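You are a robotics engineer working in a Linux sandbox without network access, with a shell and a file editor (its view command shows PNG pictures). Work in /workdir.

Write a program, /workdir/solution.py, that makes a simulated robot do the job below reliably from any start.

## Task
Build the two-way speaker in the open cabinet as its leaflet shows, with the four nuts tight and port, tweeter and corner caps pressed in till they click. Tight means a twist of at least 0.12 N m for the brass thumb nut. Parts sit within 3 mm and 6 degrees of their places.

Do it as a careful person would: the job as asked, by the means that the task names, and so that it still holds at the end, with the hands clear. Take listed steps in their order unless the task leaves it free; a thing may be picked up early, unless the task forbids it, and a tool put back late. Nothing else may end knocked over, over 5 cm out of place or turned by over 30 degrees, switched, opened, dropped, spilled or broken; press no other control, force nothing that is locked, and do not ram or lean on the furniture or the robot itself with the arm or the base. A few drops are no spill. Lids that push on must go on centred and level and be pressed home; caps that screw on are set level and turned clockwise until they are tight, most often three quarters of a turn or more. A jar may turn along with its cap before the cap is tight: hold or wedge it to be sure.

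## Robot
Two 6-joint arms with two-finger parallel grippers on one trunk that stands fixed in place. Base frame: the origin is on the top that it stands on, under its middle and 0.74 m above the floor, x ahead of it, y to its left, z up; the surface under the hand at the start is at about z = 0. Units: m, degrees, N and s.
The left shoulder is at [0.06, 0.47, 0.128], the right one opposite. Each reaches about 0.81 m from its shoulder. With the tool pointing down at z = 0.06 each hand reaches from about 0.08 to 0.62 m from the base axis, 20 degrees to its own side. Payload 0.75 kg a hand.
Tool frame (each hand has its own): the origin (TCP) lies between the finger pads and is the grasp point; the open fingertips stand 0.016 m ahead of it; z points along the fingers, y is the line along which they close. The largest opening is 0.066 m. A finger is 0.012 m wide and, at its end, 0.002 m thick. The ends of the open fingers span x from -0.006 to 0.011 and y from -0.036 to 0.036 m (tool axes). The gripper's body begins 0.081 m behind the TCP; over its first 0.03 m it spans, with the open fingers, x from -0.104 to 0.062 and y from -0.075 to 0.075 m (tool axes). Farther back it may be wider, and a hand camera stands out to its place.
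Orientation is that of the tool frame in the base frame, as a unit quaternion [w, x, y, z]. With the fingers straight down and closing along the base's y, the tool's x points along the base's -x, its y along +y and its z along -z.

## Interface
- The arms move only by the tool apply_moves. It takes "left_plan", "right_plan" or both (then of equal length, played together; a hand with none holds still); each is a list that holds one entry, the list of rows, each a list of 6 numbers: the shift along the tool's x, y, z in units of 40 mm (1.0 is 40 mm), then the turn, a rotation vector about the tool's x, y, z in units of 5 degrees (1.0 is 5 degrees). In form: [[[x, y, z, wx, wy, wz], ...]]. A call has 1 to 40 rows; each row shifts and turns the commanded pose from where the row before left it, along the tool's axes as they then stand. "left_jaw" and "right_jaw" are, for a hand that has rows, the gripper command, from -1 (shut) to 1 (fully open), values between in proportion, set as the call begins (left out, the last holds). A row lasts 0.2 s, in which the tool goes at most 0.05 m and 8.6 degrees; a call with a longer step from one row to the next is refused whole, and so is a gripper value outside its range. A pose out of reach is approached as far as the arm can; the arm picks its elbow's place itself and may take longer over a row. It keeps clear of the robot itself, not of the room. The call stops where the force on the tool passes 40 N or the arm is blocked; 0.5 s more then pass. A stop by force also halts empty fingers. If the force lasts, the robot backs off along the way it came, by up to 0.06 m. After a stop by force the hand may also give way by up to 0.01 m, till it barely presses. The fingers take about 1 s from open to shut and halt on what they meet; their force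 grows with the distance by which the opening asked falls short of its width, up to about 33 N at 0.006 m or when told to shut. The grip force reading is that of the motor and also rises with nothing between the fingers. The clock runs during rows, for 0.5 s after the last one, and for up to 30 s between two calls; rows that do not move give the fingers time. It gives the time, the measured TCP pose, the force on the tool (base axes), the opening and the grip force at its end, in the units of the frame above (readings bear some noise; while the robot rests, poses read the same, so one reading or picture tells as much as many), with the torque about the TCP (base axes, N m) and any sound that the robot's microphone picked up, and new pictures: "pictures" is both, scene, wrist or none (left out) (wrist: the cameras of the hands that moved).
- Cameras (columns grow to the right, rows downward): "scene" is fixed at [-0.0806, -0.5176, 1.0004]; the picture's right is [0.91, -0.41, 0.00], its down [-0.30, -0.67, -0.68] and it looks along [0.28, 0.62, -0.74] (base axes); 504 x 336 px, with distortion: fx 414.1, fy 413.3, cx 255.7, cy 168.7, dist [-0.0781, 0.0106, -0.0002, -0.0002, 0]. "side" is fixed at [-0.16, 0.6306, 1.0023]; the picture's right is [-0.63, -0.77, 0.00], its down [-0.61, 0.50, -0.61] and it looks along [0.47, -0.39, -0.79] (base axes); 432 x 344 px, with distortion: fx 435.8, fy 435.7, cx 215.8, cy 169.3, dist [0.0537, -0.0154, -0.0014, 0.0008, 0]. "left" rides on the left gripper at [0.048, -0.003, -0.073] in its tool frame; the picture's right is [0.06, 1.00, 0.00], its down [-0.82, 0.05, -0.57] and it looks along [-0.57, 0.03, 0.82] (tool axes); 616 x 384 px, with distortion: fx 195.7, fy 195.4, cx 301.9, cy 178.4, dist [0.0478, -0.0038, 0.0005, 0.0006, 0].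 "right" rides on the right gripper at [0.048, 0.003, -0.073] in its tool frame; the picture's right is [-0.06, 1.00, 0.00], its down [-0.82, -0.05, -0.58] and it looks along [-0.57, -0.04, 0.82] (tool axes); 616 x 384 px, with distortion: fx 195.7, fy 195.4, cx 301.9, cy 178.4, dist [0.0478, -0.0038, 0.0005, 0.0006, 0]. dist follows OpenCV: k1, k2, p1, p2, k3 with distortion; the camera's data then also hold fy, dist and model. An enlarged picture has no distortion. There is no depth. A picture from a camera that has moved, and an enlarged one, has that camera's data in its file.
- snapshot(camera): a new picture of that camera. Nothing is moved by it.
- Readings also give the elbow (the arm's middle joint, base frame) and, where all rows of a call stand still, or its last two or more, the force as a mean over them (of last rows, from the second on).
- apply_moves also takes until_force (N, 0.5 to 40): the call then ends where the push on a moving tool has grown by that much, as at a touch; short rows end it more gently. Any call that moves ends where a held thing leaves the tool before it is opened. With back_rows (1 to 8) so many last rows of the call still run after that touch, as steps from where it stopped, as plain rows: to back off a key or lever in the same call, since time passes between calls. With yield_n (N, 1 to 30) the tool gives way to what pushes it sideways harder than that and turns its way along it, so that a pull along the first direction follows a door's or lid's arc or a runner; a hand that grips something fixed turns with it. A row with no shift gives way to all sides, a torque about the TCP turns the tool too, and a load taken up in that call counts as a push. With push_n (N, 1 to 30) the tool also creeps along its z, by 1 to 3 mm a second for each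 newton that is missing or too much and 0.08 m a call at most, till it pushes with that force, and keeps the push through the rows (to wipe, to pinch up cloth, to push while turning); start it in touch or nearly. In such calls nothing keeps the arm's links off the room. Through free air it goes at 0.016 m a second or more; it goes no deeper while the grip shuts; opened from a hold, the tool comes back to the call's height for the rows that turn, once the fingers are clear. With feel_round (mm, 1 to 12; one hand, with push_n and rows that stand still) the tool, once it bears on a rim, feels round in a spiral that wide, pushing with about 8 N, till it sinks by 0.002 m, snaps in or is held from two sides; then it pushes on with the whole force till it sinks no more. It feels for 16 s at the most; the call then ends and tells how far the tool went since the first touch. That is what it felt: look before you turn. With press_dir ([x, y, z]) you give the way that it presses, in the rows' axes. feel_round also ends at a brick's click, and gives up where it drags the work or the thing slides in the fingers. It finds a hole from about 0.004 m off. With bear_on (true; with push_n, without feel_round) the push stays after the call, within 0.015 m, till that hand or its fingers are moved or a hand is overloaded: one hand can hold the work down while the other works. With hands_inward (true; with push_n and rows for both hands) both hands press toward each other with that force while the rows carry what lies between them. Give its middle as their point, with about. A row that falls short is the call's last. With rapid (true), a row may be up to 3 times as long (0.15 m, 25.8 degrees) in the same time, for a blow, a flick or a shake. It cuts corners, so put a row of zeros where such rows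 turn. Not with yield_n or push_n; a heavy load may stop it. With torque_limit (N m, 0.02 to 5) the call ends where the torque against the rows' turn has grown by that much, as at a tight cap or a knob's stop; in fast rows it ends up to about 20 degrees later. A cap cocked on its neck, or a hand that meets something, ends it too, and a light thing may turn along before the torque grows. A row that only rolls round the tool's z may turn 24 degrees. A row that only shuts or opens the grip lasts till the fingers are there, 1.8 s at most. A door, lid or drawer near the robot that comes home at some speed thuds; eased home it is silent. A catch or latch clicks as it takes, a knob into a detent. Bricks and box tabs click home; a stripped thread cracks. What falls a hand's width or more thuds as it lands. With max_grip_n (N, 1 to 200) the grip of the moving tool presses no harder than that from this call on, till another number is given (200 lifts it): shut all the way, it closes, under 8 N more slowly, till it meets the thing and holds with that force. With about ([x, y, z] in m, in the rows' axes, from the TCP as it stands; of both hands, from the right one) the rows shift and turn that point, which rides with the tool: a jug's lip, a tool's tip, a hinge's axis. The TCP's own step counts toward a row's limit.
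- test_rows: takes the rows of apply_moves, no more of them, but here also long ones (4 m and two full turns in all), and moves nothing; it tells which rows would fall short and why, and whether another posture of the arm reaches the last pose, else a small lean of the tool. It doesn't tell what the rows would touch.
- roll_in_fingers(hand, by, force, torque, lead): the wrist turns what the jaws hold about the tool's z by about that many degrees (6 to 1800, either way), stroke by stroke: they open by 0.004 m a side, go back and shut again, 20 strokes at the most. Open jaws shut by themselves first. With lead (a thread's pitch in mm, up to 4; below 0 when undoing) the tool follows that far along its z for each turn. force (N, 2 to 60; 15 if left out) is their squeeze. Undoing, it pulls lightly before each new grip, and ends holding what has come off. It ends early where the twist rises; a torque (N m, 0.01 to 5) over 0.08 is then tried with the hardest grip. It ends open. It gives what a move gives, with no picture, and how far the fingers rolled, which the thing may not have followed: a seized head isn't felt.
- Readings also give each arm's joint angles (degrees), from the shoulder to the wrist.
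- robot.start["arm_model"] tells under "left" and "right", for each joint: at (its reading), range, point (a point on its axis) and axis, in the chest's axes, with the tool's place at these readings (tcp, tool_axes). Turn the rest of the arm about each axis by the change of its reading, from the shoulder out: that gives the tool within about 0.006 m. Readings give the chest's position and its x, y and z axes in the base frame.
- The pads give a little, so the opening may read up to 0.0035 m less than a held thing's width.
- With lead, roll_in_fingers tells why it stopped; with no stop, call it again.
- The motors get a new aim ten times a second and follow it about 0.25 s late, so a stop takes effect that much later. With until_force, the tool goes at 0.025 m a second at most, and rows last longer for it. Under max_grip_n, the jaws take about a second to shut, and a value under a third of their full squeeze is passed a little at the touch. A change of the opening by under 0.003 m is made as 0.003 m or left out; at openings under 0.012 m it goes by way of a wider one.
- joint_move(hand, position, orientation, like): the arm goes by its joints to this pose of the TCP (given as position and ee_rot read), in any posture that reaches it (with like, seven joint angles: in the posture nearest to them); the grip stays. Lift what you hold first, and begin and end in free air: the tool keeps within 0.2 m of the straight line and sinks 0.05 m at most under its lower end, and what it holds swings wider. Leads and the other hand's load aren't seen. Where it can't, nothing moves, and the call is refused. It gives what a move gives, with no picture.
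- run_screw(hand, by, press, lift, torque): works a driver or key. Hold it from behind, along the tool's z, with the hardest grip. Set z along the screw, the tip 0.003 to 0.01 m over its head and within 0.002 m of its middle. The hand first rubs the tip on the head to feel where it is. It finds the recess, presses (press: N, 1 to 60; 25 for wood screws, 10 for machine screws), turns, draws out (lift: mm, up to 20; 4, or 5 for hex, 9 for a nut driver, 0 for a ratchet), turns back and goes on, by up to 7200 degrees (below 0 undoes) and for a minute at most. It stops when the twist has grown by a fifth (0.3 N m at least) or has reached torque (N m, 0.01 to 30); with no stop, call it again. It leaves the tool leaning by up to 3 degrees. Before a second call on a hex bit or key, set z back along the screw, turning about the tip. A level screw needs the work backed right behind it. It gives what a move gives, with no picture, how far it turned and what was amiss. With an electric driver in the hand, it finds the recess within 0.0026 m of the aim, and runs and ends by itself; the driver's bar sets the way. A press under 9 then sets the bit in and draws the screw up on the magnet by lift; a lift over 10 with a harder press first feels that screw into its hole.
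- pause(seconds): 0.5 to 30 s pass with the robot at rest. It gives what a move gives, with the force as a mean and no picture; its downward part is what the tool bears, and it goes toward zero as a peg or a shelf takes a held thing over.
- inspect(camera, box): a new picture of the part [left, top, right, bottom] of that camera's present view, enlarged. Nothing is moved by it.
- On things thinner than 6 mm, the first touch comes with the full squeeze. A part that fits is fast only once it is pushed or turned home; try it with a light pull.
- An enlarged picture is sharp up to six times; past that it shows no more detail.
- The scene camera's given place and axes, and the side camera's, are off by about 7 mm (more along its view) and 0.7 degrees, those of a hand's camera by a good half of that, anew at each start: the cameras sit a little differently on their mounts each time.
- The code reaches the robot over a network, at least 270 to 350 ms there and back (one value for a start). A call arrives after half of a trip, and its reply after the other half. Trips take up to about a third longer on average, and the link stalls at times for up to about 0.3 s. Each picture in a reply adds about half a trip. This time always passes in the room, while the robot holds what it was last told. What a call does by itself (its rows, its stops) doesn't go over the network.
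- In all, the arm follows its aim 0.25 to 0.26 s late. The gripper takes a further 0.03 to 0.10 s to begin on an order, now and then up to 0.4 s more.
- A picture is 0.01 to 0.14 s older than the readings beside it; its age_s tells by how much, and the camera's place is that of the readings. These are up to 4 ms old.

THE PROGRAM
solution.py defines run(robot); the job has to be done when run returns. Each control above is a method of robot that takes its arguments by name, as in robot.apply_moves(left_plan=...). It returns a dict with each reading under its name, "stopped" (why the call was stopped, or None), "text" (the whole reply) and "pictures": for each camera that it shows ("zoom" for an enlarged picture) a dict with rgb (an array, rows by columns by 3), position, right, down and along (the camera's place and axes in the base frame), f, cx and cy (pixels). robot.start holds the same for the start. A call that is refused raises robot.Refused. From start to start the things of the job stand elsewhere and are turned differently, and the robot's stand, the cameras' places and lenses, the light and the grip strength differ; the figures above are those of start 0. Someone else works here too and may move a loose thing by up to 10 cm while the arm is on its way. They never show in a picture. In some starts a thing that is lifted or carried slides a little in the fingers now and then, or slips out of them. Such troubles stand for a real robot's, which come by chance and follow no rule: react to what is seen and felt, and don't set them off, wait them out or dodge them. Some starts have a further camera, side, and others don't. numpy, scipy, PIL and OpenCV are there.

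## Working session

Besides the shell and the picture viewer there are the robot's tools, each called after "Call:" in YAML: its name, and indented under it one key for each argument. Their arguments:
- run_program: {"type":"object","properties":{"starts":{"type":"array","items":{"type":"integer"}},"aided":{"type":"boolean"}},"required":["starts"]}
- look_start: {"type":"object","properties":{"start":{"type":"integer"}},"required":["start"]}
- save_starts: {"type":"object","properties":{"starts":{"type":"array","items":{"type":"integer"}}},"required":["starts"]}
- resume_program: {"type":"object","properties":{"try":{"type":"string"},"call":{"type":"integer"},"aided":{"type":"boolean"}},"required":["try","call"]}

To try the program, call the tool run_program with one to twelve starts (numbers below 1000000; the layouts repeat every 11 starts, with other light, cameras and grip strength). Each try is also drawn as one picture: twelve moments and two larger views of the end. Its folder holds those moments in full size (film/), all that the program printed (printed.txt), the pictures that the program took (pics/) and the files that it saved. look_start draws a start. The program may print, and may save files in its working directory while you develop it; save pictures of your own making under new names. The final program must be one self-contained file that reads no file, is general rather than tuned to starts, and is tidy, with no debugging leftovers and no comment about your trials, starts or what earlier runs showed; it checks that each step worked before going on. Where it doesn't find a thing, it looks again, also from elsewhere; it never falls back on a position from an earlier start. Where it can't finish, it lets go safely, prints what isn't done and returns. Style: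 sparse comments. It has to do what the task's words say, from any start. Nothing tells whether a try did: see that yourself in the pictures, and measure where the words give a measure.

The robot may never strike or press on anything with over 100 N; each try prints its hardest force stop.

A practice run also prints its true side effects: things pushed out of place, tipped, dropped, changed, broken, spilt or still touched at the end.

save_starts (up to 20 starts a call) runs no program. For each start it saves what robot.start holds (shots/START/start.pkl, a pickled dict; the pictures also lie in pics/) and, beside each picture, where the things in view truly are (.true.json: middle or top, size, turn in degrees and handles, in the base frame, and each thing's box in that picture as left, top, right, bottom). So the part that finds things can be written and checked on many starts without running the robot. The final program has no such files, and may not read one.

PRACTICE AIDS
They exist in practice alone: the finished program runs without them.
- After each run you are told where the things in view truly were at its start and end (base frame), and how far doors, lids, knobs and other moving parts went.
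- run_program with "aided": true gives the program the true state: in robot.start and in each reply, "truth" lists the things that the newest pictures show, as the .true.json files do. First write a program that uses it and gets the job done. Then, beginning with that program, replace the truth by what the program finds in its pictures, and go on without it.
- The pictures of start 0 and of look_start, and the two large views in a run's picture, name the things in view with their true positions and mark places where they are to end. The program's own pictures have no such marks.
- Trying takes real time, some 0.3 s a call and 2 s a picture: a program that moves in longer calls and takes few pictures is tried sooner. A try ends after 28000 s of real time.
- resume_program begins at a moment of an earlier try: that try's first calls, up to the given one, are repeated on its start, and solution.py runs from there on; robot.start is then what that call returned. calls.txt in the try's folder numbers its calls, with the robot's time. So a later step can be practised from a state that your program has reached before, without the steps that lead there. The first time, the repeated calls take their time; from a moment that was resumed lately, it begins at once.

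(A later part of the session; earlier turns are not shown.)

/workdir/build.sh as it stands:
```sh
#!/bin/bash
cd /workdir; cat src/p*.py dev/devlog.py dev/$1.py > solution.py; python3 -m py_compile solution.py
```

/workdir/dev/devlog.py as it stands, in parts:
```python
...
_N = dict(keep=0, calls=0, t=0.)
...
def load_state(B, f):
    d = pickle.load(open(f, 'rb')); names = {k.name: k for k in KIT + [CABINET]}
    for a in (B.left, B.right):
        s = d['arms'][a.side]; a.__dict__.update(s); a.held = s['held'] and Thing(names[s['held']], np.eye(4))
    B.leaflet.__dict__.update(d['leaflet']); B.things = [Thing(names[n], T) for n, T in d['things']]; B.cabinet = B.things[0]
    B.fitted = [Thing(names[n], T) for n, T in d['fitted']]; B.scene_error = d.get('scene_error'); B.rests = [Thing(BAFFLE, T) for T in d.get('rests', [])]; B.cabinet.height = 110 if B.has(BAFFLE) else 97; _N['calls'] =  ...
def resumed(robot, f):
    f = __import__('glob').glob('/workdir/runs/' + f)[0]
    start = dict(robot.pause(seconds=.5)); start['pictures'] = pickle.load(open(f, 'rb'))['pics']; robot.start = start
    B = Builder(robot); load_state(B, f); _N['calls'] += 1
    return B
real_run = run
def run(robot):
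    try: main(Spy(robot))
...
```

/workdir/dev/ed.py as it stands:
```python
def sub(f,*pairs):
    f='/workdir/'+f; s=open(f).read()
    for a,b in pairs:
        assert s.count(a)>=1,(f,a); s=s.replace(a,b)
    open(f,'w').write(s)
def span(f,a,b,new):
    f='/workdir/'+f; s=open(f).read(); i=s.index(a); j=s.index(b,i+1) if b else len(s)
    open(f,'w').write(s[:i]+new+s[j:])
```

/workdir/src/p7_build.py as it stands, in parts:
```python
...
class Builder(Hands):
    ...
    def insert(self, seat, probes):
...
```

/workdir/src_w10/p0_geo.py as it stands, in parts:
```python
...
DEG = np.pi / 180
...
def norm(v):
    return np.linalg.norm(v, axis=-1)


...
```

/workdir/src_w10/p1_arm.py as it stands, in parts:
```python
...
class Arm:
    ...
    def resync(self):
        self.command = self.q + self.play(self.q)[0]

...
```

```bash
cd /workdir; cut -c1-260 runs/044_start99/log.txt
```

```text
[61 297s]   ~ apply_moves {'stopped': 'stopped in row 18 (left hand): the force on the tool passed its limit at 59 N (the readings are from after the stop); the commanded pose is now the measured one'}
[61 297s] SETBACK the left arm was stopped on its way
[64 299s] watch 5 0.91 0.93 218 [ 0.27  0.17 -0.  ] [-0.   -0.   -0.01]
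[66 308s] speaker 0.8 0.83 180 [-0.25 -0.46 -0.  ] [0.   0.   0.04]
[68 317s] sight crossover 0.0 0 [0. 0. 0.]
[71 328s] identify crossover []
[71 328s] fallen crossover []
[71 328s] inside crossover []
[73 331s] identify crossover []
[73 331s] fallen crossover []
[73 331s] inside crossover []
[75 336s] identify crossover []
[75 336s] fallen crossover []
[75 336s] inside crossover []
[77 340s] identify crossover []
[77 340s] fallen crossover []
[77 340s] inside crossover []
[101 386s] leaflet 284.0 0.5 76 [535.72 292.72   0.29] 0.25
[101 386s] identify baffle [(2.47, array([387., 515.]))]
[101 386s] identify woofer [(3.0, array([367., 149.]))]
[101 386s] identify crossover []
[101 386s] identify damping block [(2.98, array([477., 118.])), (2.44, array([250., 181.]))]
[101 386s] identify brace [(2.8, array([470., 629.]))]
[101 386s] identify tweeter [(2.88, array([338., -77.]))]
[101 386s] identify port [(2.28, array([358.,  12.]))]
[101 386s] identify thumb nut [(2.85, array([465.,  42.])), (2.81, array([220.,  81.])), (2.78, array([307.,  -1.])), (2.74, array([272., 111.]))]
[101 386s] identify washer [(2.98, array([278., -79.])), (2.95, array([162., 134.])), (2.95, array([172., 183.])), (2.77, array([172.,  17.]))]
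[101 386s] identify corner cap [(2.87, array([141., 310.])), (2.87, array([196., 336.])), (2.83, array([231., 283.])), (2.81, array([216., 479.]))]
[101 386s] fallen crossover []
[101 386s] inside crossover [(76, 2, array([ 11., -22.,   9.]), 1), (51, 2, array([ 13., -21.,  12.]), 3), (8, 2, array([  6., -18.,  20.]), 5), (8, 2, array([-13., -15.,  57.]), 6), (5, 2, array([17., -2., 11.]), 6), (5, 2, array([ 11., -22.,  11.]), 4)]
[103 418s] examine crossover [(2, 62, 0.89), (1, 10, 0.68), (0, -85, 0.3)] [349.37 297.85]
[105 431s] sight crossover 0.95 55 [ 0.13  0.31 -0.42]
[109 439s]   settle [-0.55 -0.16 -0.09] [ 0.06  0.09 -0.14 -0.25  0.11  0.37] [  32.51    1.09  126.32   -0.02   50.24 -157.  ]
[109 439s] take crossover left spin 0.0 pitch 0.0 skew 12.0 cant 0.0 room 4.5 miss 0.58 high 0.09
[110 441s] shut 56.3 33.0
[114 444s] held crossover 0.98 45 [-1.42  3.01 -0.24] [ 0.32 -0.34 -5.18]
[116 455s] held crossover 1.0 45 [-0.63 -1.09 -0.29] [-0.26 -1.3   1.83]
[118 459s] set down crossover [111.11 229.38  -0.01]
[122 466s] examine crossover [(2, 76, 0.95), (1, -60, 0.28), (0, -88, 0.29)] [111.18 229.36]
[124 475s] sight crossover 0.99 85 [ 0.19  0.08 -0.74]
[128 483s]   settle [-0.19 -0.37 -1.41] [-0.07 -0.51  0.23  0.06 -0.12  0.01] [108.91  19.24 119.37 -28.94  79.32 -28.37]
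[128 483s] take crossover left spin 180.0 pitch 47.0 skew 0.0 cant 0.0 room 8.16 miss 0.41 high 1.41
[129 485s] shut 55.4 33.4
[132 488s] held crossover 0.97 77 [-1.26  0.13  0.64] [-0.04  0.53 -0.07]
[134 499s] held crossover 0.91 72 [ 0.37 -0.15 -0.2 ] [-0.04  0.18  0.01]
[136 503s] set down crossover [110.13 228.95  -0.45]
[140 512s] examine crossover [(0, 83, 0.88), (2, -53, 0.36), (1, -58, 0.28)] [105.62 226.76]
[142 521s] sight crossover 0.91 100 [-0.82  0.01  0.1 ]
[146 529s]   settle [ 0.04  1.1  -0.17] [ 0.01  0.12 -0.17  0.06 -0.01 -0.12] [ 80.47  -6.02 137.78   0.41  46.6  -71.79]
[149 533s]   settle [ 0.19  1.06 -0.38] [-0.16 -0.02 -0.08  0.38 -0.1  -0.31] [ 80.3   -6.15 137.87   0.73  46.51 -71.98]
[149 533s] take crossover left spin 180.0 pitch 0.0 skew 0.0 cant 0.0 room 48.53 miss 1.07 high 0.38
[150 535s] shut 33.0 33.0
[154 538s] held crossover 0.39 27 [-8.21  1.35  3.55] [-2.11 35.95 -4.74]
[155 541s]   ~ apply_moves {'stopped': 'stopped in row 1 (left hand): the held thing left the tool; the commanded pose is now the measured one'}
[155 541s] SETBACK the crossover slipped out of the fingers
[158 549s] identify crossover [(3.0, array([104., 233.]))]
[160 551s] watch 5 0.94 0.97 225 [ 0.25  0.46 -0.  ] [-0.   -0.   -0.03]
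[162 555s] speaker 0.87 0.89 205 [-0.13 -0.49 -0.  ] [ 0. -0. -0.]
[164 560s] examine crossover [(0, 84, 0.89), (2, -50, 0.37), (1, -64, 0.24)] [104.34 232.69]
[166 568s] sight crossover 0.91 105 [-0.67 -0.04 -0.16]
[170 575s]   settle [-0.57 -0.04  0.17] [-0.05 -0.05  0.1  -0.13 -0.18  0.1 ] [ 80.4   -7.23 139.21   0.23  46.31 -68.47]
[170 575s] take crossover left spin 180.0 pitch 0.0 skew 0.0 cant 0.0 room 51.91 miss 0.57 high -0.17
[171 577s] shut 33.0 33.3
[174 580s] held crossover 0.8 68 [-0.21  0.13  0.08] [ 0.3  -0.04  0.12]
[176 586s] held crossover 0.81 69 [ 0.03 -0.05 -0.03] [-0.43 -0.09 -0.09]
[177 586s] speaker 0.9 0.97 85 [-0.27  0.66 -0.01] [-0.   -0.   -0.02]
[180 592s] held crossover 0.86 73 [0.06 0.01 0.  ] [ 0.11  0.03 -0.05]
[181 592s] speaker 0.78 0.88 61 [ 0.12  0.12 -0.01] [ 0.   -0.   -0.19]
[184 598s]   settle [ 0.41 -0.62  0.42] [-0.06 -0.08  0.2  -0.   -0.16  0.35] [ 31.88   1.26 124.11   0.21  52.92 -61.4 ]
[185 600s] lower 1.1 [0.27 1.01 0.96] [1.3, -1.1, 1.9] 33.0
[186 600s] held crossover 0.72 62 [-0.   -0.14  0.11] [-0.28 -0.1   0.14]
[187 603s] lower -2.0 [0.52 0.05 2.01] [-0.9, -0.3, 4.4] 33.0
[191 607s] speaker 0.85 0.92 74 [ 0.15 -0.11  0.01] [0.   0.   0.23]
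[192 607s] seat both 0.76 [-0.22  0.11  0.01] 0.79 [-0.31  0.1   0.2 ]
[192 607s] seat crossover 0.76 84 [-0.22  0.11  0.01] [ 0.    0.01 -0.19]
[192 607s] === state crossover wall 484
```

```bash
cd /workdir && cat src/p1_arm.py src/p4_bench.py
```

```text
# ---------------------------------------------------------------- arm

UPPER_ARM = np.array([59.55, 0., 300.])
FOREARM, HAND = 300., 200.
JOINT_RANGE = np.array([[-172, -100, 14, -100, 12, -172], [172, 67, 172, 100, 123, 172]]) * DEG
STIFFNESS = np.array([43., 265., 227., 10., 37., 10.]) * 1000
FULL_OPENING = 66.
TIP = 16.


def camera_pose(picture):
    U, _, V = np.linalg.svd(np.array([picture["right"], picture["down"], picture["along"]]).T)
    return pose(np.array(picture["position"]) * 1000, U @ V)


class Arm:
    """One arm. Poses are true ones: the readings corrected by the calibrated base and joint offsets."""

    def __init__(self, robot, side):
        self.robot, self.side = robot, side
        self.sign = 1 if side == "left" else -1
        self.shoulder = np.array([60., 470. * self.sign, 128.])
        self.base, self.offset = np.eye(4), np.zeros(6)
        self.mount_samples = []
        self.sounds = ""
        self.read(robot.start)
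        self.mount = self.stated_mount.copy()
        self.command = self.q.copy()
        self.held, self.grip, self.table = None, None, None

    def chain(self, q):
        """Tool pose and Jacobian."""
        m = self.sign
        R1 = turn(2, -m * q[0])
        R2 = R1 @ turn(1, q[1])
        R3 = R2 @ turn(1, q[2])
        R4 = R3 @ turn(2, -m * q[3])
        R5 = R4 @ turn(1, q[4])
        elbow = self.shoulder + R2 @ UPPER_ARM
        wrist = elbow + FOREARM * R3[:, 2]
        tcp = wrist + HAND * R5[:, 2]
        axes = np.array([-m * UP, R1[:, 1], R1[:, 1], -m * R3[:, 2], R4[:, 1], -m * R5[:, 2]])
        levers = tcp - np.array([self.shoulder, self.shoulder, elbow, wrist, wrist, wrist])
        return pose(tcp, R5 @ turn(2, -m * q[5])), np.r_[np.cross(axes, levers).T, axes.T]

    def angles(self, T):
        w = T[:3, 3] - HAND * T[:3, 2] - self.shoulder
        upper, crook = norm(UPPER_ARM), np.arctan2(UPPER_ARM[0], UPPER_ARM[2])
        bend = np.arccos(np.clip((w @ w - upper ** 2 - FOREARM ** 2) / (2 * upper * FOREARM), -1, 1))
        swing = np.arctan2(w[1], w[0])
        lift = np.arctan2(norm(w[:2]), w[2]) - np.arctan2(FOREARM * np.sin(bend), upper + FOREARM * np.cos(bend))
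        M = (turn(2, swing) @ turn(1, lift + bend)).T @ T[:3, :3]
        return np.array([-self.sign * swing, lift - crook, bend + crook, -self.sign * np.arctan2(M[1, 2], M[0, 2]),
                         np.arccos(np.clip(M[2, 2], -1, 1)), -self.sign * np.arctan2(M[2, 1], -M[2, 0])])

    def joints(self, T):
        return self.angles(inv(self.base) @ T) - self.offset

    def place(self, q):
        return self.base @ self.chain(q + self.offset)[0]

    def reaches(self, T, spare=0.):
        q = self.joints(T)
        stretched = min(q[2], q[2] + self.offset[2]) < 22 * DEG + spare
        return not stretched and bool(((q > JOINT_RANGE[0] + spare) & (q < JOINT_RANGE[1] - spare)).all())

    def bearing(self, point):
        return np.arctan2(point[1] - self.shoulder[1], point[0] - self.shoulder[0])

    @property
    def tool(self):
        return self.place(self.q)

    def read(self, reply):
        q = np.array(reply[self.side + "_joint angles"])[[0, 1, 3, 4, 5, 6]] * DEG
        w, x, y, z = reply[self.side + "_ee_rot"]
        seen = pose(np.array(reply[self.side + "_position"]) * 1000, Rotation.from_quat([x, y, z, w]).as_matrix())
        T, J = self.chain(q)
        miss = np.r_[seen[:3, 3] - T[:3, 3], rotvec(seen[:3, :3] @ T[:3, :3].T)]
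        weight = 1 / np.array([.12] * 3 + [.06 * DEG] * 3)
        self.q = q + np.linalg.lstsq(np.r_[J * weight[:, None], np.eye(6) / (.045 * DEG)],
                                     np.r_[miss * weight, np.zeros(6)], rcond=None)[0]
        self.opening = reply[self.side + "_opening"] * 1000
        self.reply = reply
        self.sounds += str(reply.get("heard") or "")
        if self.side in reply["pictures"]:
            self.mount_samples.append(inv(self.chain(self.q)[0]) @ camera_pose(reply["pictures"][self.side]))
            first = self.mount_samples[0]
            self.stated_mount = nudged(first, np.mean([gap(first, M) for M in self.mount_samples], 0))

    def play(self, q):
        """Friction makes each joint trail its command: the middle and half the width of that lag."""
        far = (norm(self.chain(q)[0][:2, 3] - self.shoulder[:2]) - 350) / 100
        return (np.array([0, -.545 - .41 * far, .07 + .175 * far, 0, -.1 * far, 0]) * DEG,
                np.array([.14, .85 + .18 * far, .39, .16, .22, .17]) * DEG)

    def resync(self):
        self.command = self.q + self.play(self.q)[0]

    def send(self, commands, opening=None, **options):
        """Plays joint commands, one row each. Returns why the robot stopped, if it did."""
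        rows, before = [], self.chain(self.command)[0]
        for previous, command in zip([self.command] + commands, commands):
            step = gap(before, self.chain(command)[0])
            parts = int(max(norm(step[:3]) / 46, norm(step[3:]) / (8 * DEG))) + 1
            for k in range(1, parts + 1):
                after = self.chain(previous + (command - previous) * k / parts)[0]
                step = gap(before, after)
                rows.append(np.round(np.r_[step[:3] / 40, step[3:] / (5 * DEG)], 6).tolist())
                before = after
        if opening is not None:
            options[self.side + "_jaw"] = float(np.clip(2 * opening / FULL_OPENING - 1, -1, 1))
        self.command = commands[-1]
        return self.run_rows(rows, options)

    def run_rows(self, rows, options):
        for k in range(0, len(rows), 40):
            self.read(self.robot.apply_moves(**{self.side + "_plan": [rows[k:k + 40]]}, **options))
            if self.reply["stopped"]:
                self.resync()
                if self.held and "left the tool" in self.reply["stopped"]:
                    raise Setback(f"the {self.held.kind.name} slipped out of the fingers")
                return self.reply["stopped"]
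        return None

    def drive(self, path, rest=0, free=True, **options):
        """Follows joint positions, taking up the play wherever a joint turns back."""
        start, at, command = self.q.copy(), self.q.copy(), self.command.copy()
        way, commands = np.zeros(6), []
        for q in path:
            moves = abs(q - at) > .04 * DEG
            way[moves] = np.sign(q - at)[moves]
            at[moves] = q[moves]
            middle, half = self.play(q)
            command = np.where(way != 0, at + middle + way * half, command)
            commands.append(command)
        stopped = self.send(commands + [command] * rest, **options)
        if free and not stopped:
            middle, half = self.play(self.q)
            lag = np.clip(self.command - self.q, middle - half, middle + half)
            moved = (way != 0) & (abs(self.q - start) > .12 * DEG)
            self.command = self.q + np.where(moved, middle + way * half, lag)
        return stopped

    def along(self, poses, **options):
        return self.drive([self.joints(T) for T in poses], **options)

    def line(self, goal, pace=15., **options):
        return self.along(between(self.tool, goal, pace), **options)

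    def settle(self, goal, point=(0, 0, TIP), within=.6, drop=5., tries=4):
        """Brings a point that rides with the tool to its place. Returns the sideways miss.

        The joints follow best while they keep their direction, so every trim is part of a slow descent."""
        for attempt in range(tries):
            for height, pace in ((drop, 5.), (drop * .45, .9), (0, .8)):
                if self.line(shifted(goal, height * UP), pace, rest=1):
                    return np.inf
            miss = app(goal, point) - app(self.tool, point)
            log('  settle', miss, (self.q - self.joints(goal)) / DEG, self.q / DEG)
            if norm(miss[:2]) < within * (1 + .2 * attempt) and abs(miss[2]) < 2:
                break
            drop = min(drop, 4.)
        return norm(miss[:2])

    def press(self, force, rows=6, rest=2):
        """Bears straight down with about that many newtons more than now."""
        J = self.chain(self.q + self.offset)[1]
        extra = J[:3].T @ (-force * UP) / STIFFNESS
        return self.send([self.command + extra * min(k / rows, 1) for k in range(1, rows + rest + 1)])

    def roll(self, angle, pace, **options):
        """Turns the last joint alone, clockwise as seen from behind the hand, by at most pace in a row."""
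        count = int(abs(angle) / pace) + 1
        rows = [[0, 0, 0, 0, 0, float(angle / count / (5 * DEG))]] * count
        self.command = self.command - [0, 0, 0, 0, 0, self.sign * angle]
        return self.run_rows(rows, options)

    def relax(self):
        """Takes the load off whatever the hand bears on."""
        neutral = self.q + self.play(self.q)[0]
        self.send([self.command + (neutral - self.command) * k / 3 for k in (1, 2, 3)])

    def jaws(self, opening, **options):
        return self.send([self.command], opening=opening, **options)


def between(A, B, pace):
    """Poses on the straight way from A to B, at most pace mm apart."""
    spin = rotvec(A[:3, :3].T @ B[:3, :3])
    count = int(max(norm(B[:3, 3] - A[:3, 3]) / pace, norm(spin) / (min(pace / 3, 6) * DEG))) + 1
    return [pose(A[:3, 3] + (B[:3, 3] - A[:3, 3]) * k / count, A[:3, :3] @ rot(spin * k / count))
            for k in range(1, count + 1)]


# ---------------------------------------------------------------- moving and looking about the bench

GAZE = 12 * DEG
FIXTURES = [Thing(Kind("mast", 45., 900), flat(0, 0))] + [
    Thing(Kind("arm base", radius, height), flat(60, y))
    for y in (-470, 470) for radius, height in ((118., 70), (90., 180))]
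OTHER_KIT = Thing(Kind("other kit", (300, 300), 55), flat(400, -470))


def hand_points(opening, bulk=0.):
    """Points on the gripper, in the tool's frame: fingers, rail, cameras and wrist. bulk widens the body."""
    points = []
    for up in (0, 6, 13, 21, 30, 42, 55, 68, 82):
        front, back = min(8.3 + .2 * up, 20), max(-1.8 - .45 * up, -31)
        points += [(x, side * (opening / 2 + y), TIP - up) for side in (-1, 1) for y in (0, min(1.6 + .46 * up, 28))
                   for x in (back, (back + front) / 2, front)]
    points += [(x, y, z) for x in (-22 - .6 * bulk, 22 + .6 * bulk) for y in (-80, -54, -27, 0, 27, 54, 80)
               for z in (-78, -102)]
    points += [(x, y * (22 + bulk), z) for x, z in ((-42, -83), (-62, -100), (-83, -91), (-104, -82), (-116, -107))
               for y in (-1, -.5, 0, .5, 1)]
    points += [(x, y, z) for x, z in ((42, -72), (53, -62), (66, -74)) for y in (-13, 13)]
    points += [(x, y, z) for x, y in outline(42 + .5 * bulk, count=8) for z in (-130, -170, -215)]
    return np.array(points, float)


class Leaflet:
    """The tent card behind the cabinet. T is the middle of its front edge."""
    LEAN = 29 * DEG

    def __init__(self):
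        self.T, self.half = flat(530, 240), 280.

    def distance(self, points):
        x, y, z = np.moveaxis(app(inv(self.T), points), -1, 0)
        beyond = np.stack([z * np.sin(self.LEAN) - x * np.cos(self.LEAN), abs(y) - self.half, z - 285])
        return norm(np.moveaxis(np.maximum(beyond, 0), 0, -1)) + np.minimum(beyond.max(0), 0)

    def covers(self, point):
        x, y, _ = app(inv(self.T), point)
        return x > -5 and abs(y) < self.half

    def find(self, views):
        """Its pale face tells where it stands along the bench, and its edges how far back."""
        slope = turn(1, self.LEAN) @ UP
        lines = np.array([(x, 0, 0) + up * slope for x in (535, 555) for up in (6, 14)])
        face = lattice((0, -120), (1, 620), 4) + lines[:, None]
        pale = np.sum([painted(view, face, view.arm.table, [PAPER]) for view in views], 0).max(0)
        middle = face[0, np.convolve(np.sign(pale), np.ones(105), "same").argmax(), 1]
        edges = np.vstack([segment((0, -205, 1), (0, 205, 1), slope, -YELLOWER, 60)] +
                          [segment((0, y, 1), (0, y, 1) + 150 * slope, (0, -np.sign(y), 0), -YELLOWER, 25)
                           for y in (-210, 210)])
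        found = max((fit(views, lambda eye: edges, flat(x, middle + y), [20, 8, .5, .002, .04, .03], 10)
                     for x in (530, 545, 560) for y in (-12, 0, 12)), key=lambda found: found.count)
        log('leaflet', middle, found.share, found.count, found.T[:3, 3], yaw_of(found.T) / DEG)
        self.T, self.half = (found.T, 211.) if found.share > .35 else (flat(530, middle), 225.)


class Bench:
    """Both arms, and what is known of the things around them."""

    def __init__(self, robot):
        self.robot = robot
        self.left, self.right = Arm(robot, "left"), Arm(robot, "right")
        self.cabinet = Thing(CABINET, np.eye(4))
        self.things, self.leaflet = [self.cabinet], Leaflet()
        self.fitted, self.rests, self.traces, self.scene_error = [], [], [], None
        self.upset, self.seat_ways = set(), []

    def room(self, points, things):
        """Distance from each point to the nearest of these things and of the fixtures."""
        return np.min([thing.distance(points) for thing in [self.leaflet] + FIXTURES + things], 0)

    def clearance(self, arm, poses, opening=None):
        points = hand_points(arm.opening if opening is None else opening)
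        if arm.held:
            points = np.r_[points, arm.held.corners(arm.grip)]
        swept = np.array([app(T, points) for T in poses])
        return min(self.room(swept, self.things + [OTHER_KIT]).min(), swept[..., 2].min())

    def raised(self, arm, T, height):
        above = shifted(T, UP * max(height - T[2, 3], 0))
        inward = -turn(2, arm.bearing(T[:3, 3]))[:, 0]
        for pull in range(0, 150, 6):
            if arm.reaches(shifted(above, pull * inward)):
                return shifted(above, pull * inward)
        return T

    def travel(self, arm, goal, **options):
        """Goes up as far as needed, across, and down to the goal."""
        start, best = arm.tool, None
        for height in (0, 70, 100, 130, 160, 190, 230, 280):
            a, b = self.raised(arm, start, height), self.raised(arm, goal, height)
            qa, qb = arm.joints(a), arm.joints(b)
            way = [arm.place(qa + (qb - qa) * t) for t in np.linspace(0, 1, 16)]
            length = sum(norm(A[:3, 3] - B[:3, 3]) for A, B in zip(way, way[1:]))
            swing = sum(norm(gap(A, B)[3:]) for A, B in zip(way, way[1:]))
            spare = self.clearance(arm, way, max(arm.opening, options.get("opening", 0)))
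            spare -= min(22, 3 + length / 4 + 30 * swing)
            if best is None or spare > best[0] + 1:
                best = spare, a, b, qa, qb, length, swing
            if spare > 0:
                break
        _, a, b, qa, qb, length, swing = best
        rows = int(max(length / (24 if arm.held else 32), swing / (5.8 * DEG))) + 2
        path = [arm.joints(T) for T in between(start, a, 20)] if norm(gap(start, a)) > 1 else []
        path += [qa + (qb - qa) * (t - np.sin(2 * np.pi * t) / 16) for t in np.arange(1, rows + 1) / rows]
        path += [arm.joints(T) for T in between(b, goal, 18)] if norm(gap(b, goal)) > 1 else []
        if arm.drive(path, **{"rest": 2, **options}):
            raise Setback(f"the {arm.side} arm was stopped on its way")

    def vantage(self, arm, target, distance, heading, lean=(0, 0)):
        """A pose from which the hand's camera looks at a point, as nearly from the wanted side as it can."""
        outward = turn(2, arm.bearing(target))[:, 0]
        for extra in np.r_[0:62:4, -8:-40:-8] * DEG:
            for more in (0, 40, 80):
                ray = unit(np.r_[lean, -1] + np.tan(extra) * outward)
                R = rot(unit(np.cross(-UP, ray)) * np.arccos(-ray[2])) @ downward(heading, GAZE)
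                T = pose(target - (distance + more) * ray - R @ arm.mount[:3, 3], R)
                if arm.reaches(T, 4 * DEG) and self.clearance(arm, [T], FULL_OPENING) > 25:
                    return T
        return None

    def look(self, arm, points=None, margin=1.15):
        """A picture by the hand's camera (without an arm, by the fixed one), enlarged round any given points."""
        camera, box = arm.side if arm else "scene", None
        if points is not None:
            wide = View(self.robot.start["pictures"][camera])
            pixels = np.clip(wide.project(app(inv(arm.tool @ arm.mount if arm else wide.eye), points)), 0, wide.size)
            extent = wide.size * max(((pixels.max(0) - pixels.min(0)) * margin / wide.size).max(), 1 / 5.9)
            if extent[0] < .7 * wide.size[0]:
                corner = np.clip((pixels.max(0) + pixels.min(0) - extent) / 2, 0, wide.size - extent)
                box = [int(v) for v in np.r_[corner, corner + extent]]
        reply = self.robot.inspect(camera=camera, box=box) if box else self.robot.snapshot(camera=camera)
        return View(next(iter(reply["pictures"].values())), arm)

    def park(self, arm):
        rest = pose((300, 480 * arm.sign, 250), downward(0))
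        if norm(arm.tool[:3, 3] - rest[:3, 3]) > 30:
            self.travel(arm, rest)

    def use(self, arm):
        """Gets the other arm out of the way."""
        self.park(self.right if arm is self.left else self.left)

    # The readings are off by some degrees per joint. Pictures of the cabinet and of the fingers tell by how much.

    def calibration_poses(self, arm):
        target = app(self.cabinet.T, (0, 0, 70))
        bearing = arm.bearing(target)
        side, out = turn(2, bearing)[:2, 1], turn(2, bearing)[:2, 0]
        if arm is self.left:
            plan = [(0, 280, 0, 0), (-65, 210, .25, 0), (-140, 200, 0, -.2), (-80, 270, -.3, .2), (0, 180, 0, -.15),
                    (70, 230, -.25, .15), (140, 200, .1, 0), (60, 200, .3, .35)]
        else:
            plan = [(0, 340, 0, .3), (-70, 300, .3, .5), (-125, 300, -.3, .8), (0, 420, -.4, 1.2), (70, 290, -.3, .5),
                    (125, 320, .3, .8), (20, 250, .1, 1.1)]
        poses = [self.vantage(arm, target, distance, bearing + roll * DEG, a * side + b * out)
                 for roll, distance, a, b in plan]
        return [T for T in poses if T is not None]

    def calibrate(self):
        for attempt in range(3):
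            sightings = []
            for arm in (self.left, self.right):
                self.sight_cabinet(arm, sightings)
                self.park(arm)
            for _ in range(3):
                counts = [sum(view.arm is arm and not own for view, own, _ in sightings)
                          for arm in (self.left, self.right)]
                if counts[0] < 6 or counts[1] < 4:
                    break
                misfits = self.adjust(sightings)
                if misfits.max() < 5:
                    return
                del sightings[misfits.argmax()]
            self.find_cabinet()
        raise Trouble("the arms could not be calibrated on the cabinet")

    def sight_cabinet(self, arm, sightings):
        good = 0
        self.use(arm)
        for number, T in enumerate(self.calibration_poses(arm)):
            self.travel(arm, T, opening=(66, 30, 66, 48)[number % 4], pictures="wrist")
            wide = View(arm.reply["pictures"][arm.side], arm)
            fingers = locate([wide], finger_edges(arm.opening), np.eye(4), [2, 2, 4, .01, .01, .02], 2,
                             [inv(arm.mount)])
            if fingers.share > .6:
                sightings.append((wide, True, Fit(inv(arm.mount) @ fingers.T, information=fingers.information)))
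            doubt = (1, .4, .25, .15)[min(good, 3)]
            found = self.free_fit(wide, self.cabinet.T, doubt)
            if found.share < .6 and doubt < 1:
                found = self.free_fit(wide, self.cabinet.T, 1)
            if found.share < .6:
                continue
            close = self.look(arm, self.cabinet.corners(wide.eye @ found.T), 1.05)
            found = fit([close], cabinet_edges, found.T, [9, 9, 9, .1, .1, .1], 2, [np.eye(4)])
            log('cal', arm.side, number, 'fingers', round(fingers.share, 2), 'cab', round(found.share, 2), found.count)
            if found.share > .6:
                sightings.append((close, False, found))
                good += 1
                if good < 4:
                    self.adjust(sightings)

    def free_fit(self, view, guess, doubt):
        """The cabinet in the camera's frame, with little trust in where the camera is."""
        spread = np.array([22, 22, 10, .07, .07, .08]) * doubt
        fits = [locate([view], cabinet_edges, guess @ flat(0, 0, 0, half), spread, 5, [inv(view.eye)])
                for half in ((0, np.pi) if doubt == 1 else (0,))]
        fits = [fit([view], cabinet_edges, inv(view.eye) @ f.T, [30, 30, 30, .2, .2, .2], 3, [np.eye(4)]) for f in fits]
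        return max(fits, key=lambda found: found.count)

    def adjust(self, sightings):
        """Solves for both arms' errors and the cabinet's pose. Returns each sighting's misfit."""
        arms = [self.left, self.right]
        floor = np.diag(np.array([.25, .25, .25, .07 * DEG, .07 * DEG, .07 * DEG]) ** 2)
        terms = []
        for view, own, found in sightings:
            scatter = np.linalg.inv(found.information + np.diag([1e-3] * 3 + [10] * 3)) + floor
            terms.append((arms.index(view.arm), view.q, own, found.T, np.linalg.cholesky(np.linalg.inv(scatter)).T))
        view, _, found = next(sighting for sighting in sightings if not sighting[1])
        standing = levelled(view.eye @ found.T)
        per_arm = np.r_[np.array([.8, .4, .4, 3, 3, 3]) * DEG, 5, 5, 1, .2 * DEG, .2 * DEG, 0, 4, 4, 6, [.5 * DEG] * 3]
        spread = np.r_[per_arm, per_arm, 300, 300, 0, 0, 0, 1]

        def apply(x):
            x = x * spread
            for arm, own in zip(arms, x[:36].reshape(2, 3, 6)):
                arm.offset, arm.mount = own[0], nudged(arm.stated_mount, own[2])
                arm.base = nudged(pose(arm.shoulder), own[1]) @ pose(-arm.shoulder)
            self.cabinet.T = nudged(standing, x[36:])

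        def misfit(x):
            apply(x)
            out = [x]
            for k, q, own, seen, weight in terms:
                arm = arms[k]
                expected = inv(arm.mount) if own else inv(arm.place(q) @ arm.mount) @ self.cabinet.T
                out.append(weight @ gap(seen, expected))
            return np.concatenate(out)

        answer = least_squares(misfit, np.zeros(len(spread)), method="lm", ftol=1e-4)
        apply(answer.x)
        misfits = norm(answer.fun[len(spread):].reshape(-1, 6))
        log('adj', misfits.max(), self.cabinet.T[:3, 3], yaw_of(self.cabinet.T) / DEG)
        return misfits
```

```bash
cd /workdir && python3 - <<'E'
import sys; sys.path.insert(0,'dev')
from ed import sub
sub('dev/devlog.py',("""    B = Builder(robot); load_state(B, f); _N['calls'] += 1
""","""    B = Builder(robot); load_state(B, f); _N['calls'] += 1
    for a in (B.left, B.right):
        if norm(a.command - a.q) > 3 * DEG: a.resync()
"""))
E
sed -n 268,301p runs/042_start98/log.txt | cut -c1-200; echo "042_start98/st/0486_port.pkl 8" > dev/resume.txt; ./build.sh part
```

```text
[489 891s] sight woofer 0.96 109 [ 0.39 -0.49 -0.28]
[493 899s]   settle [-0.22 -0.18  1.59] [-0.04 -0.08  0.46  0.01 -0.63 -0.06] [ 48.74  32.04  77.46   2.3   71.91 -33.31]
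[493 899s] take woofer left spin 270.0 pitch 0.0 skew 0.0 cant 0.0 room 19.64 miss 0.28 high -1.59
[494 900s] shut 19.2 32.8
[497 903s] held woofer 0.9 81 [0.26 0.19 0.39] [0.11 0.02 0.1 ]
[500 911s] DROPPED woofer 18 23 [347.11 225.37 149.9 ] outside -39.98
[501 913s] SETBACK test drop
[504 916s] identify woofer []
[504 916s] fallen woofer []
[508 952s] identify woofer []
[508 952s] fallen woofer []
[510 955s] identify woofer []
[510 955s] fallen woofer []
[512 958s] identify woofer []
[512 958s] fallen woofer []
[536 1002s] leaflet 248.0 0.65 117 [538.67 258.34   0.82] -0.05
[536 1002s] identify woofer []
[536 1002s] identify thumb nut [(2.82, array([179., 359.])), (2.72, array([ 444., -149.])), (2.66, array([449., -80.])), (2.31, array([272., 140.]))]
[536 1002s] identify washer [(2.93, array([ 263., -103.])), (2.85, array([ 371., -126.])), (2.78, array([286.,  39.])), (2.76, array([396.,  16.]))]
[536 1002s] identify corner cap [(3.0, array([219., 191.])), (2.92, array([208., 276.])), (2.84, array([308., 529.])), (2.84, array([233., 539.]))]
[536 1002s] fallen woofer []
[560 1051s] leaflet 252.0 0.66 152 [538.51 258.27   0.1 ] 0.04
[560 1051s] identify woofer []
[560 1051s] identify thumb nut [(2.83, array([179., 359.])), (2.75, array([272., 140.])), (2.68, array([ 444., -150.])), (2.62, array([449., -81.]))]
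[560 1051s] identify washer [(2.95, array([ 371., -126.])), (2.83, array([396.,  17.])), (2.78, array([ 264., -103.])), (2.71, array([288.,  39.]))]
[560 1051s] identify corner cap [(2.92, array([234., 539.])), (2.89, array([208., 275.])), (2.87, array([219., 191.])), (2.87, array([308., 529.]))]
[560 1051s] fallen woofer []
[584 1098s] leaflet 248.0 0.5 96 [538.96 258.44   0.17] -0.25
[584 1098s] identify woofer []
[584 1098s] identify thumb nut [(2.82, array([179., 358.])), (2.75, array([272., 139.])), (2.69, array([ 444., -150.])), (2.63, array([449., -81.]))]
[584 1098s] identify washer [(2.95, array([ 263., -103.])), (2.89, array([ 371., -125.])), (2.84, array([396.,  17.])), (2.74, array([286.,  39.]))]
[584 1098s] identify corner cap [(3.0, array([233., 538.])), (2.87, array([208., 275.])), (2.82, array([219., 190.])), (2.71, array([308., 529.]))]
[584 1098s] fallen woofer []
[584 1098s] TROUBLE no woofer was found
```

Call:
resume_program:
  try: "042_start98"
  call: 501

```text
start 98: the program ran to its end; ended at 1020 s after 66 calls; force stops 0; side effects: none; picture: runs/045_start98/film.png
truly, at the start (base frame, m): open speaker cabinet middle [0.378, 0.242, 0.049], turned -93.0 degrees; crossover board middle [0.101, 0.162, 0.013], turned -27.0 degrees; wooden brace middle [0.494, 0.545, 0.015], turned 156.0 degrees; damping block middle [0.479, 0.124, 0.015], turned -98.0 degrees; damping block middle [0.49, 0.05, 0.015], turned -90.0 degrees; speaker baffle middle [0.369, 0.422, 0.026], turned -91.0 degrees; square woofer middle [0.374, 0.097, 0.028], turned -83.0 degrees; orange washer middle [0.287, 0.037, 0.003], turned 67.0 degrees; orange washer middle [0.372, -0.127, 0.003], turned 143.0 degrees; orange washer middle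 [0.265, -0.105, 0.003], turned 96.0 degrees; orange washer middle [0.396, 0.015, 0.003], turned -135.0 degrees; port tube middle [0.479, -0.017, 0.024], turned 53.0 degrees; dome tweeter middle [0.155, -0.14, 0.014], turned -126.0 degrees; brass thumb nut middle [0.179, 0.357, 0.006], turned 52.0 degrees; grey corner cap middle [0.208, 0.273, 0.007], turned 106.0 degrees; brass thumb nut middle [0.272, 0.138, 0.006], turned 95.0 degrees
truly, at the end (base frame, m): open speaker cabinet middle [0.377, 0.243, 0.049], turned -94.0 degrees; crossover board middle [0.329, 0.246, 0.026], turned 86.0 degrees; wooden brace middle [0.389, 0.242, 0.063], turned 86.0 degrees; damping block middle [0.438, 0.266, 0.024], turned -94.0 degrees; damping block middle [0.436, 0.214, 0.024], turned -94.0 degrees; speaker baffle middle [0.377, 0.243, 0.094], turned -94.0 degrees; square woofer middle [0.337, 0.245, 0.075], turned -4.0 degrees; orange washer middle [0.287, 0.037, 0.003], turned 67.0 degrees; orange washer middle [0.372, -0.127, 0.003], turned 143.0 degrees; orange washer middle [0.265, -0.105, 0.003], turned 96.0 degrees; orange washer middle [0.396, 0.015, 0.003], turned -135.0 degrees; port tube middle [0.436, 0.207, 0.073], turned 79.0 degrees; dome tweeter middle [0.44, 0.267, 0.089], turned -130.0 degrees; brass thumb nut middle [0.179, 0.357, 0.006], turned 52.0 degrees; grey corner cap middle [0.208, 0.273, 0.007], turned 106.0 degrees; brass thumb nut middle [0.272, 0.138, 0.006], turned 95.0 degrees
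DONE
```

```bash
cd /workdir; cut -c1-200 runs/045_start98/log.txt | grep -v settle; sed -n 205,223p runs/042_start99/log.txt | cut -c1-200
```

```text
[488 914s] watch 3 0.73 0.92 273 [-1.39 -0.81 -0.01] [-0.   -0.01 -0.15]
[490 919s] sight woofer 0.05 6 [-1.35 -2.51  0.01]
[492 924s] identify woofer []
[492 924s] fallen woofer []
[492 924s] inside woofer [(111, 0, array([ -1., -40.,  48.]), 0), (108, 0, array([ -1., -40.,  48.]), 0), (-5, 0, array([  5., -45.,  60.]), 6)]
[494 928s] examine woofer [(0, 156, 0.96)] [337.03 247.85]
[496 932s] sight woofer 0.99 111 [ 0.24 -0.06 -0.14]
[503 945s] take woofer left spin 270.0 pitch 0.0 skew 0.0 cant 0.0 room 16.18 miss 0.7 high 1.03
[504 946s] shut 19.2 32.3
[507 949s] held woofer 0.98 90 [0.5  0.15 0.67] [-0.02 -0.33 -0.09]
[509 953s] held woofer 0.93 86 [-0.01  0.07  0.02] [ 0.09  0.03 -0.  ]
[510 953s] watch 5 0.73 0.94 222 [-0.59 -0.   -0.01] [-0.   -0.   -0.07]
[513 958s] held woofer 0.99 91 [-0.02 -0.08  0.02] [-0.11  0.02 -0.06]
[523 976s] lower 12.8 [2.24 0.01 6.17] [-1.4, 0.2, 12.8] 19.2
[523 976s] not in
[527 981s] held woofer 0.93 86 [-0.25  0.42  0.08] [0.56 0.33 0.11]
[528 981s] watch 5 0.73 0.94 224 [-0.01  0.04 -0.01] [-0.   -0.    0.01]
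[531 986s] held woofer 0.99 91 [-0.03 -0.06  0.02] [-0.04  0.03 -0.02]
[541 1003s] lower 12.8 [0.37 0.46 1.87] [1.0, -0.6, 0.6] 19.2
[542 1003s] held woofer 0.96 88 [ 0.01 -0.05 -0.  ] [-0.06 -0.01 -0.01]
[543 1006s] lower 0.8 [0.03 0.76 2.03] [0.4, -1.1, -0.3] 19.2
[544 1008s] lower -2.0 [0.17 0.99 2.34] [1.6, -0.4, 2.7] 19.2
[548 1012s] speaker 0.76 0.95 186 [-0.19  0.1  -0.03] [-0.    0.   -0.07]
[549 1012s] seat both 0.93 [ 0.15 -0.01  0.01] 0.93 [0.06 0.09 0.11]
[549 1012s] seat woofer 0.93 104 [ 0.15 -0.01  0.01] [ 0.    0.   -0.02]
[549 1012s] === state woofer wall 823
[357 754s] seat both 0.94 [0.41 0.7  0.01] 0.98 [0.04 0.59 0.26]
[357 754s] seat brace 0.94 51 [0.41 0.71 0.01] [-0.01  0.   -0.03]
[357 754s] === state brace wall 658
[358 754s] watch 3 0.93 0.95 161 [ 0.08 -0.01 -0.  ] [-0.   -0.    0.05]
[361 768s] sight baffle 0.86 78 [-0.29  0.85 -0.78]
[365 775s]   settle [ 0.54 -1.31 -0.24] [-0.08  0.03 -0.13 -0.32  0.26  0.28] [-14.11  13.3  114.36   8.01  53.13  82.31]
[368 780s]   settle [-0.24 -0.21 -1.69] [ 0.1  -0.29  0.01 -0.26  0.04  0.18] [-13.93  12.98 114.5    8.07  52.91  82.21]
[368 780s] take baffle left spin 180.0 pitch 0.0 skew 0.0 cant 0.0 room 32.3 miss 0.32 high 1.69
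[369 782s] shut 47.7 32.3
[373 785s] held baffle 0.92 49 [ 2.9   0.58 -0.25] [0.77 0.72 2.69]
[376 794s] DROPPED baffle 15 18 [378.53 321.74 142.07] outside -39.99
[377 796s] SETBACK lost over the seat
[380 800s] speaker 0.17 0.29 23 [-15.02  -2.18  -0.  ] [-0.    0.    0.46]
[381 800s] watch 5 0.38 0.49 104 [-0.12 -1.61  0.  ] [ 0. -0.  0.]
[382 800s] watch 119 0.38 0.55 103 [-0.91  0.2  -0.21] [-0.    0.    0.08]
[384 814s] speaker 0.36 0.55 74 [-10.77   5.84   0.  ] [ 0.   -0.   -0.02]
[386 823s] speaker 0.37 0.55 79 [-13.83   6.78   0.  ] [ 0.   -0.   -0.06]
[388 834s] speaker 0.37 0.54 84 [-12.05   4.22   0.  ] [ 0.   -0.    0.38]
[388 834s] TROUBLE the cabinet was lost from sight
```

```bash
cd /workdir && echo "042_start99/st/0357_brace.pkl 5" > dev/resume.txt
```

```text
(no output)
```

Call:
resume_program:
  try: "042_start99"
  call: 377

```text
start 99: the program ran to its end; ended at 1095 s after 171 calls; force stops 0; side effects: none; picture: runs/046_start99/film.png
truly, at the start (base frame, m): open speaker cabinet middle [0.378, 0.306, 0.049], turned -92.0 degrees; crossover board middle [0.084, 0.141, 0.013], turned 17.0 degrees; wooden brace middle [0.478, 0.625, 0.015], turned -180.0 degrees; damping block middle [0.257, 0.179, 0.015], turned 60.0 degrees; damping block middle [0.483, 0.115, 0.015], turned -120.0 degrees; speaker baffle middle [0.395, 0.513, 0.022], turned -92.0 degrees; square woofer middle [0.373, 0.147, 0.028], turned -95.0 degrees; orange washer middle [0.178, 0.181, 0.003], turned -175.0 degrees; orange washer middle [0.283, -0.08, 0.003], turned -157.0 degrees; orange washer middle [0.177, 0.016, 0.003], turned -62.0 degrees; orange washer middle [0.168, 0.132, 0.003], turned 95.0 degrees; port tube middle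 [0.363, 0.009, 0.024], turned 180.0 degrees; dome tweeter middle [0.344, -0.078, 0.014], turned 179.0 degrees; brass thumb nut middle [0.312, -0.002, 0.006], turned 174.0 degrees; grey corner cap middle [0.203, 0.334, 0.007], turned -37.0 degrees; brass thumb nut middle [0.226, 0.079, 0.006], turned -62.0 degrees
truly, at the end (base frame, m): open speaker cabinet middle [0.377, 0.306, 0.049], turned -92.0 degrees; crossover board middle [0.344, 0.304, 0.024], turned 154.0 degrees; wooden brace middle [0.391, 0.303, 0.048], turned 99.0 degrees; damping block middle [0.437, 0.331, 0.024], turned -92.0 degrees; damping block middle [0.445, 0.279, 0.03], turned -91.0 degrees; speaker baffle middle [0.377, 0.306, 0.094], turned -92.0 degrees; square woofer middle [0.373, 0.147, 0.028], turned -95.0 degrees; orange washer middle [0.178, 0.181, 0.003], turned -175.0 degrees; orange washer middle [0.283, -0.08, 0.003], turned -157.0 degrees; orange washer middle [0.177, 0.016, 0.003], turned -62.0 degrees; orange washer middle [0.168, 0.132, 0.003], turned 95.0 degrees; port tube middle [0.363, 0.009, 0.024], turned 180.0 degrees; dome tweeter middle [0.344, -0.078, 0.014], turned 179.0 degrees; brass thumb nut middle [0.312, -0.002, 0.006], turned 174.0 degrees; grey corner cap middle [0.203, 0.334, 0.007], turned -37.0 degrees; brass thumb nut middle [0.226, 0.079, 0.006], turned -62.0 degrees
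DONE
```

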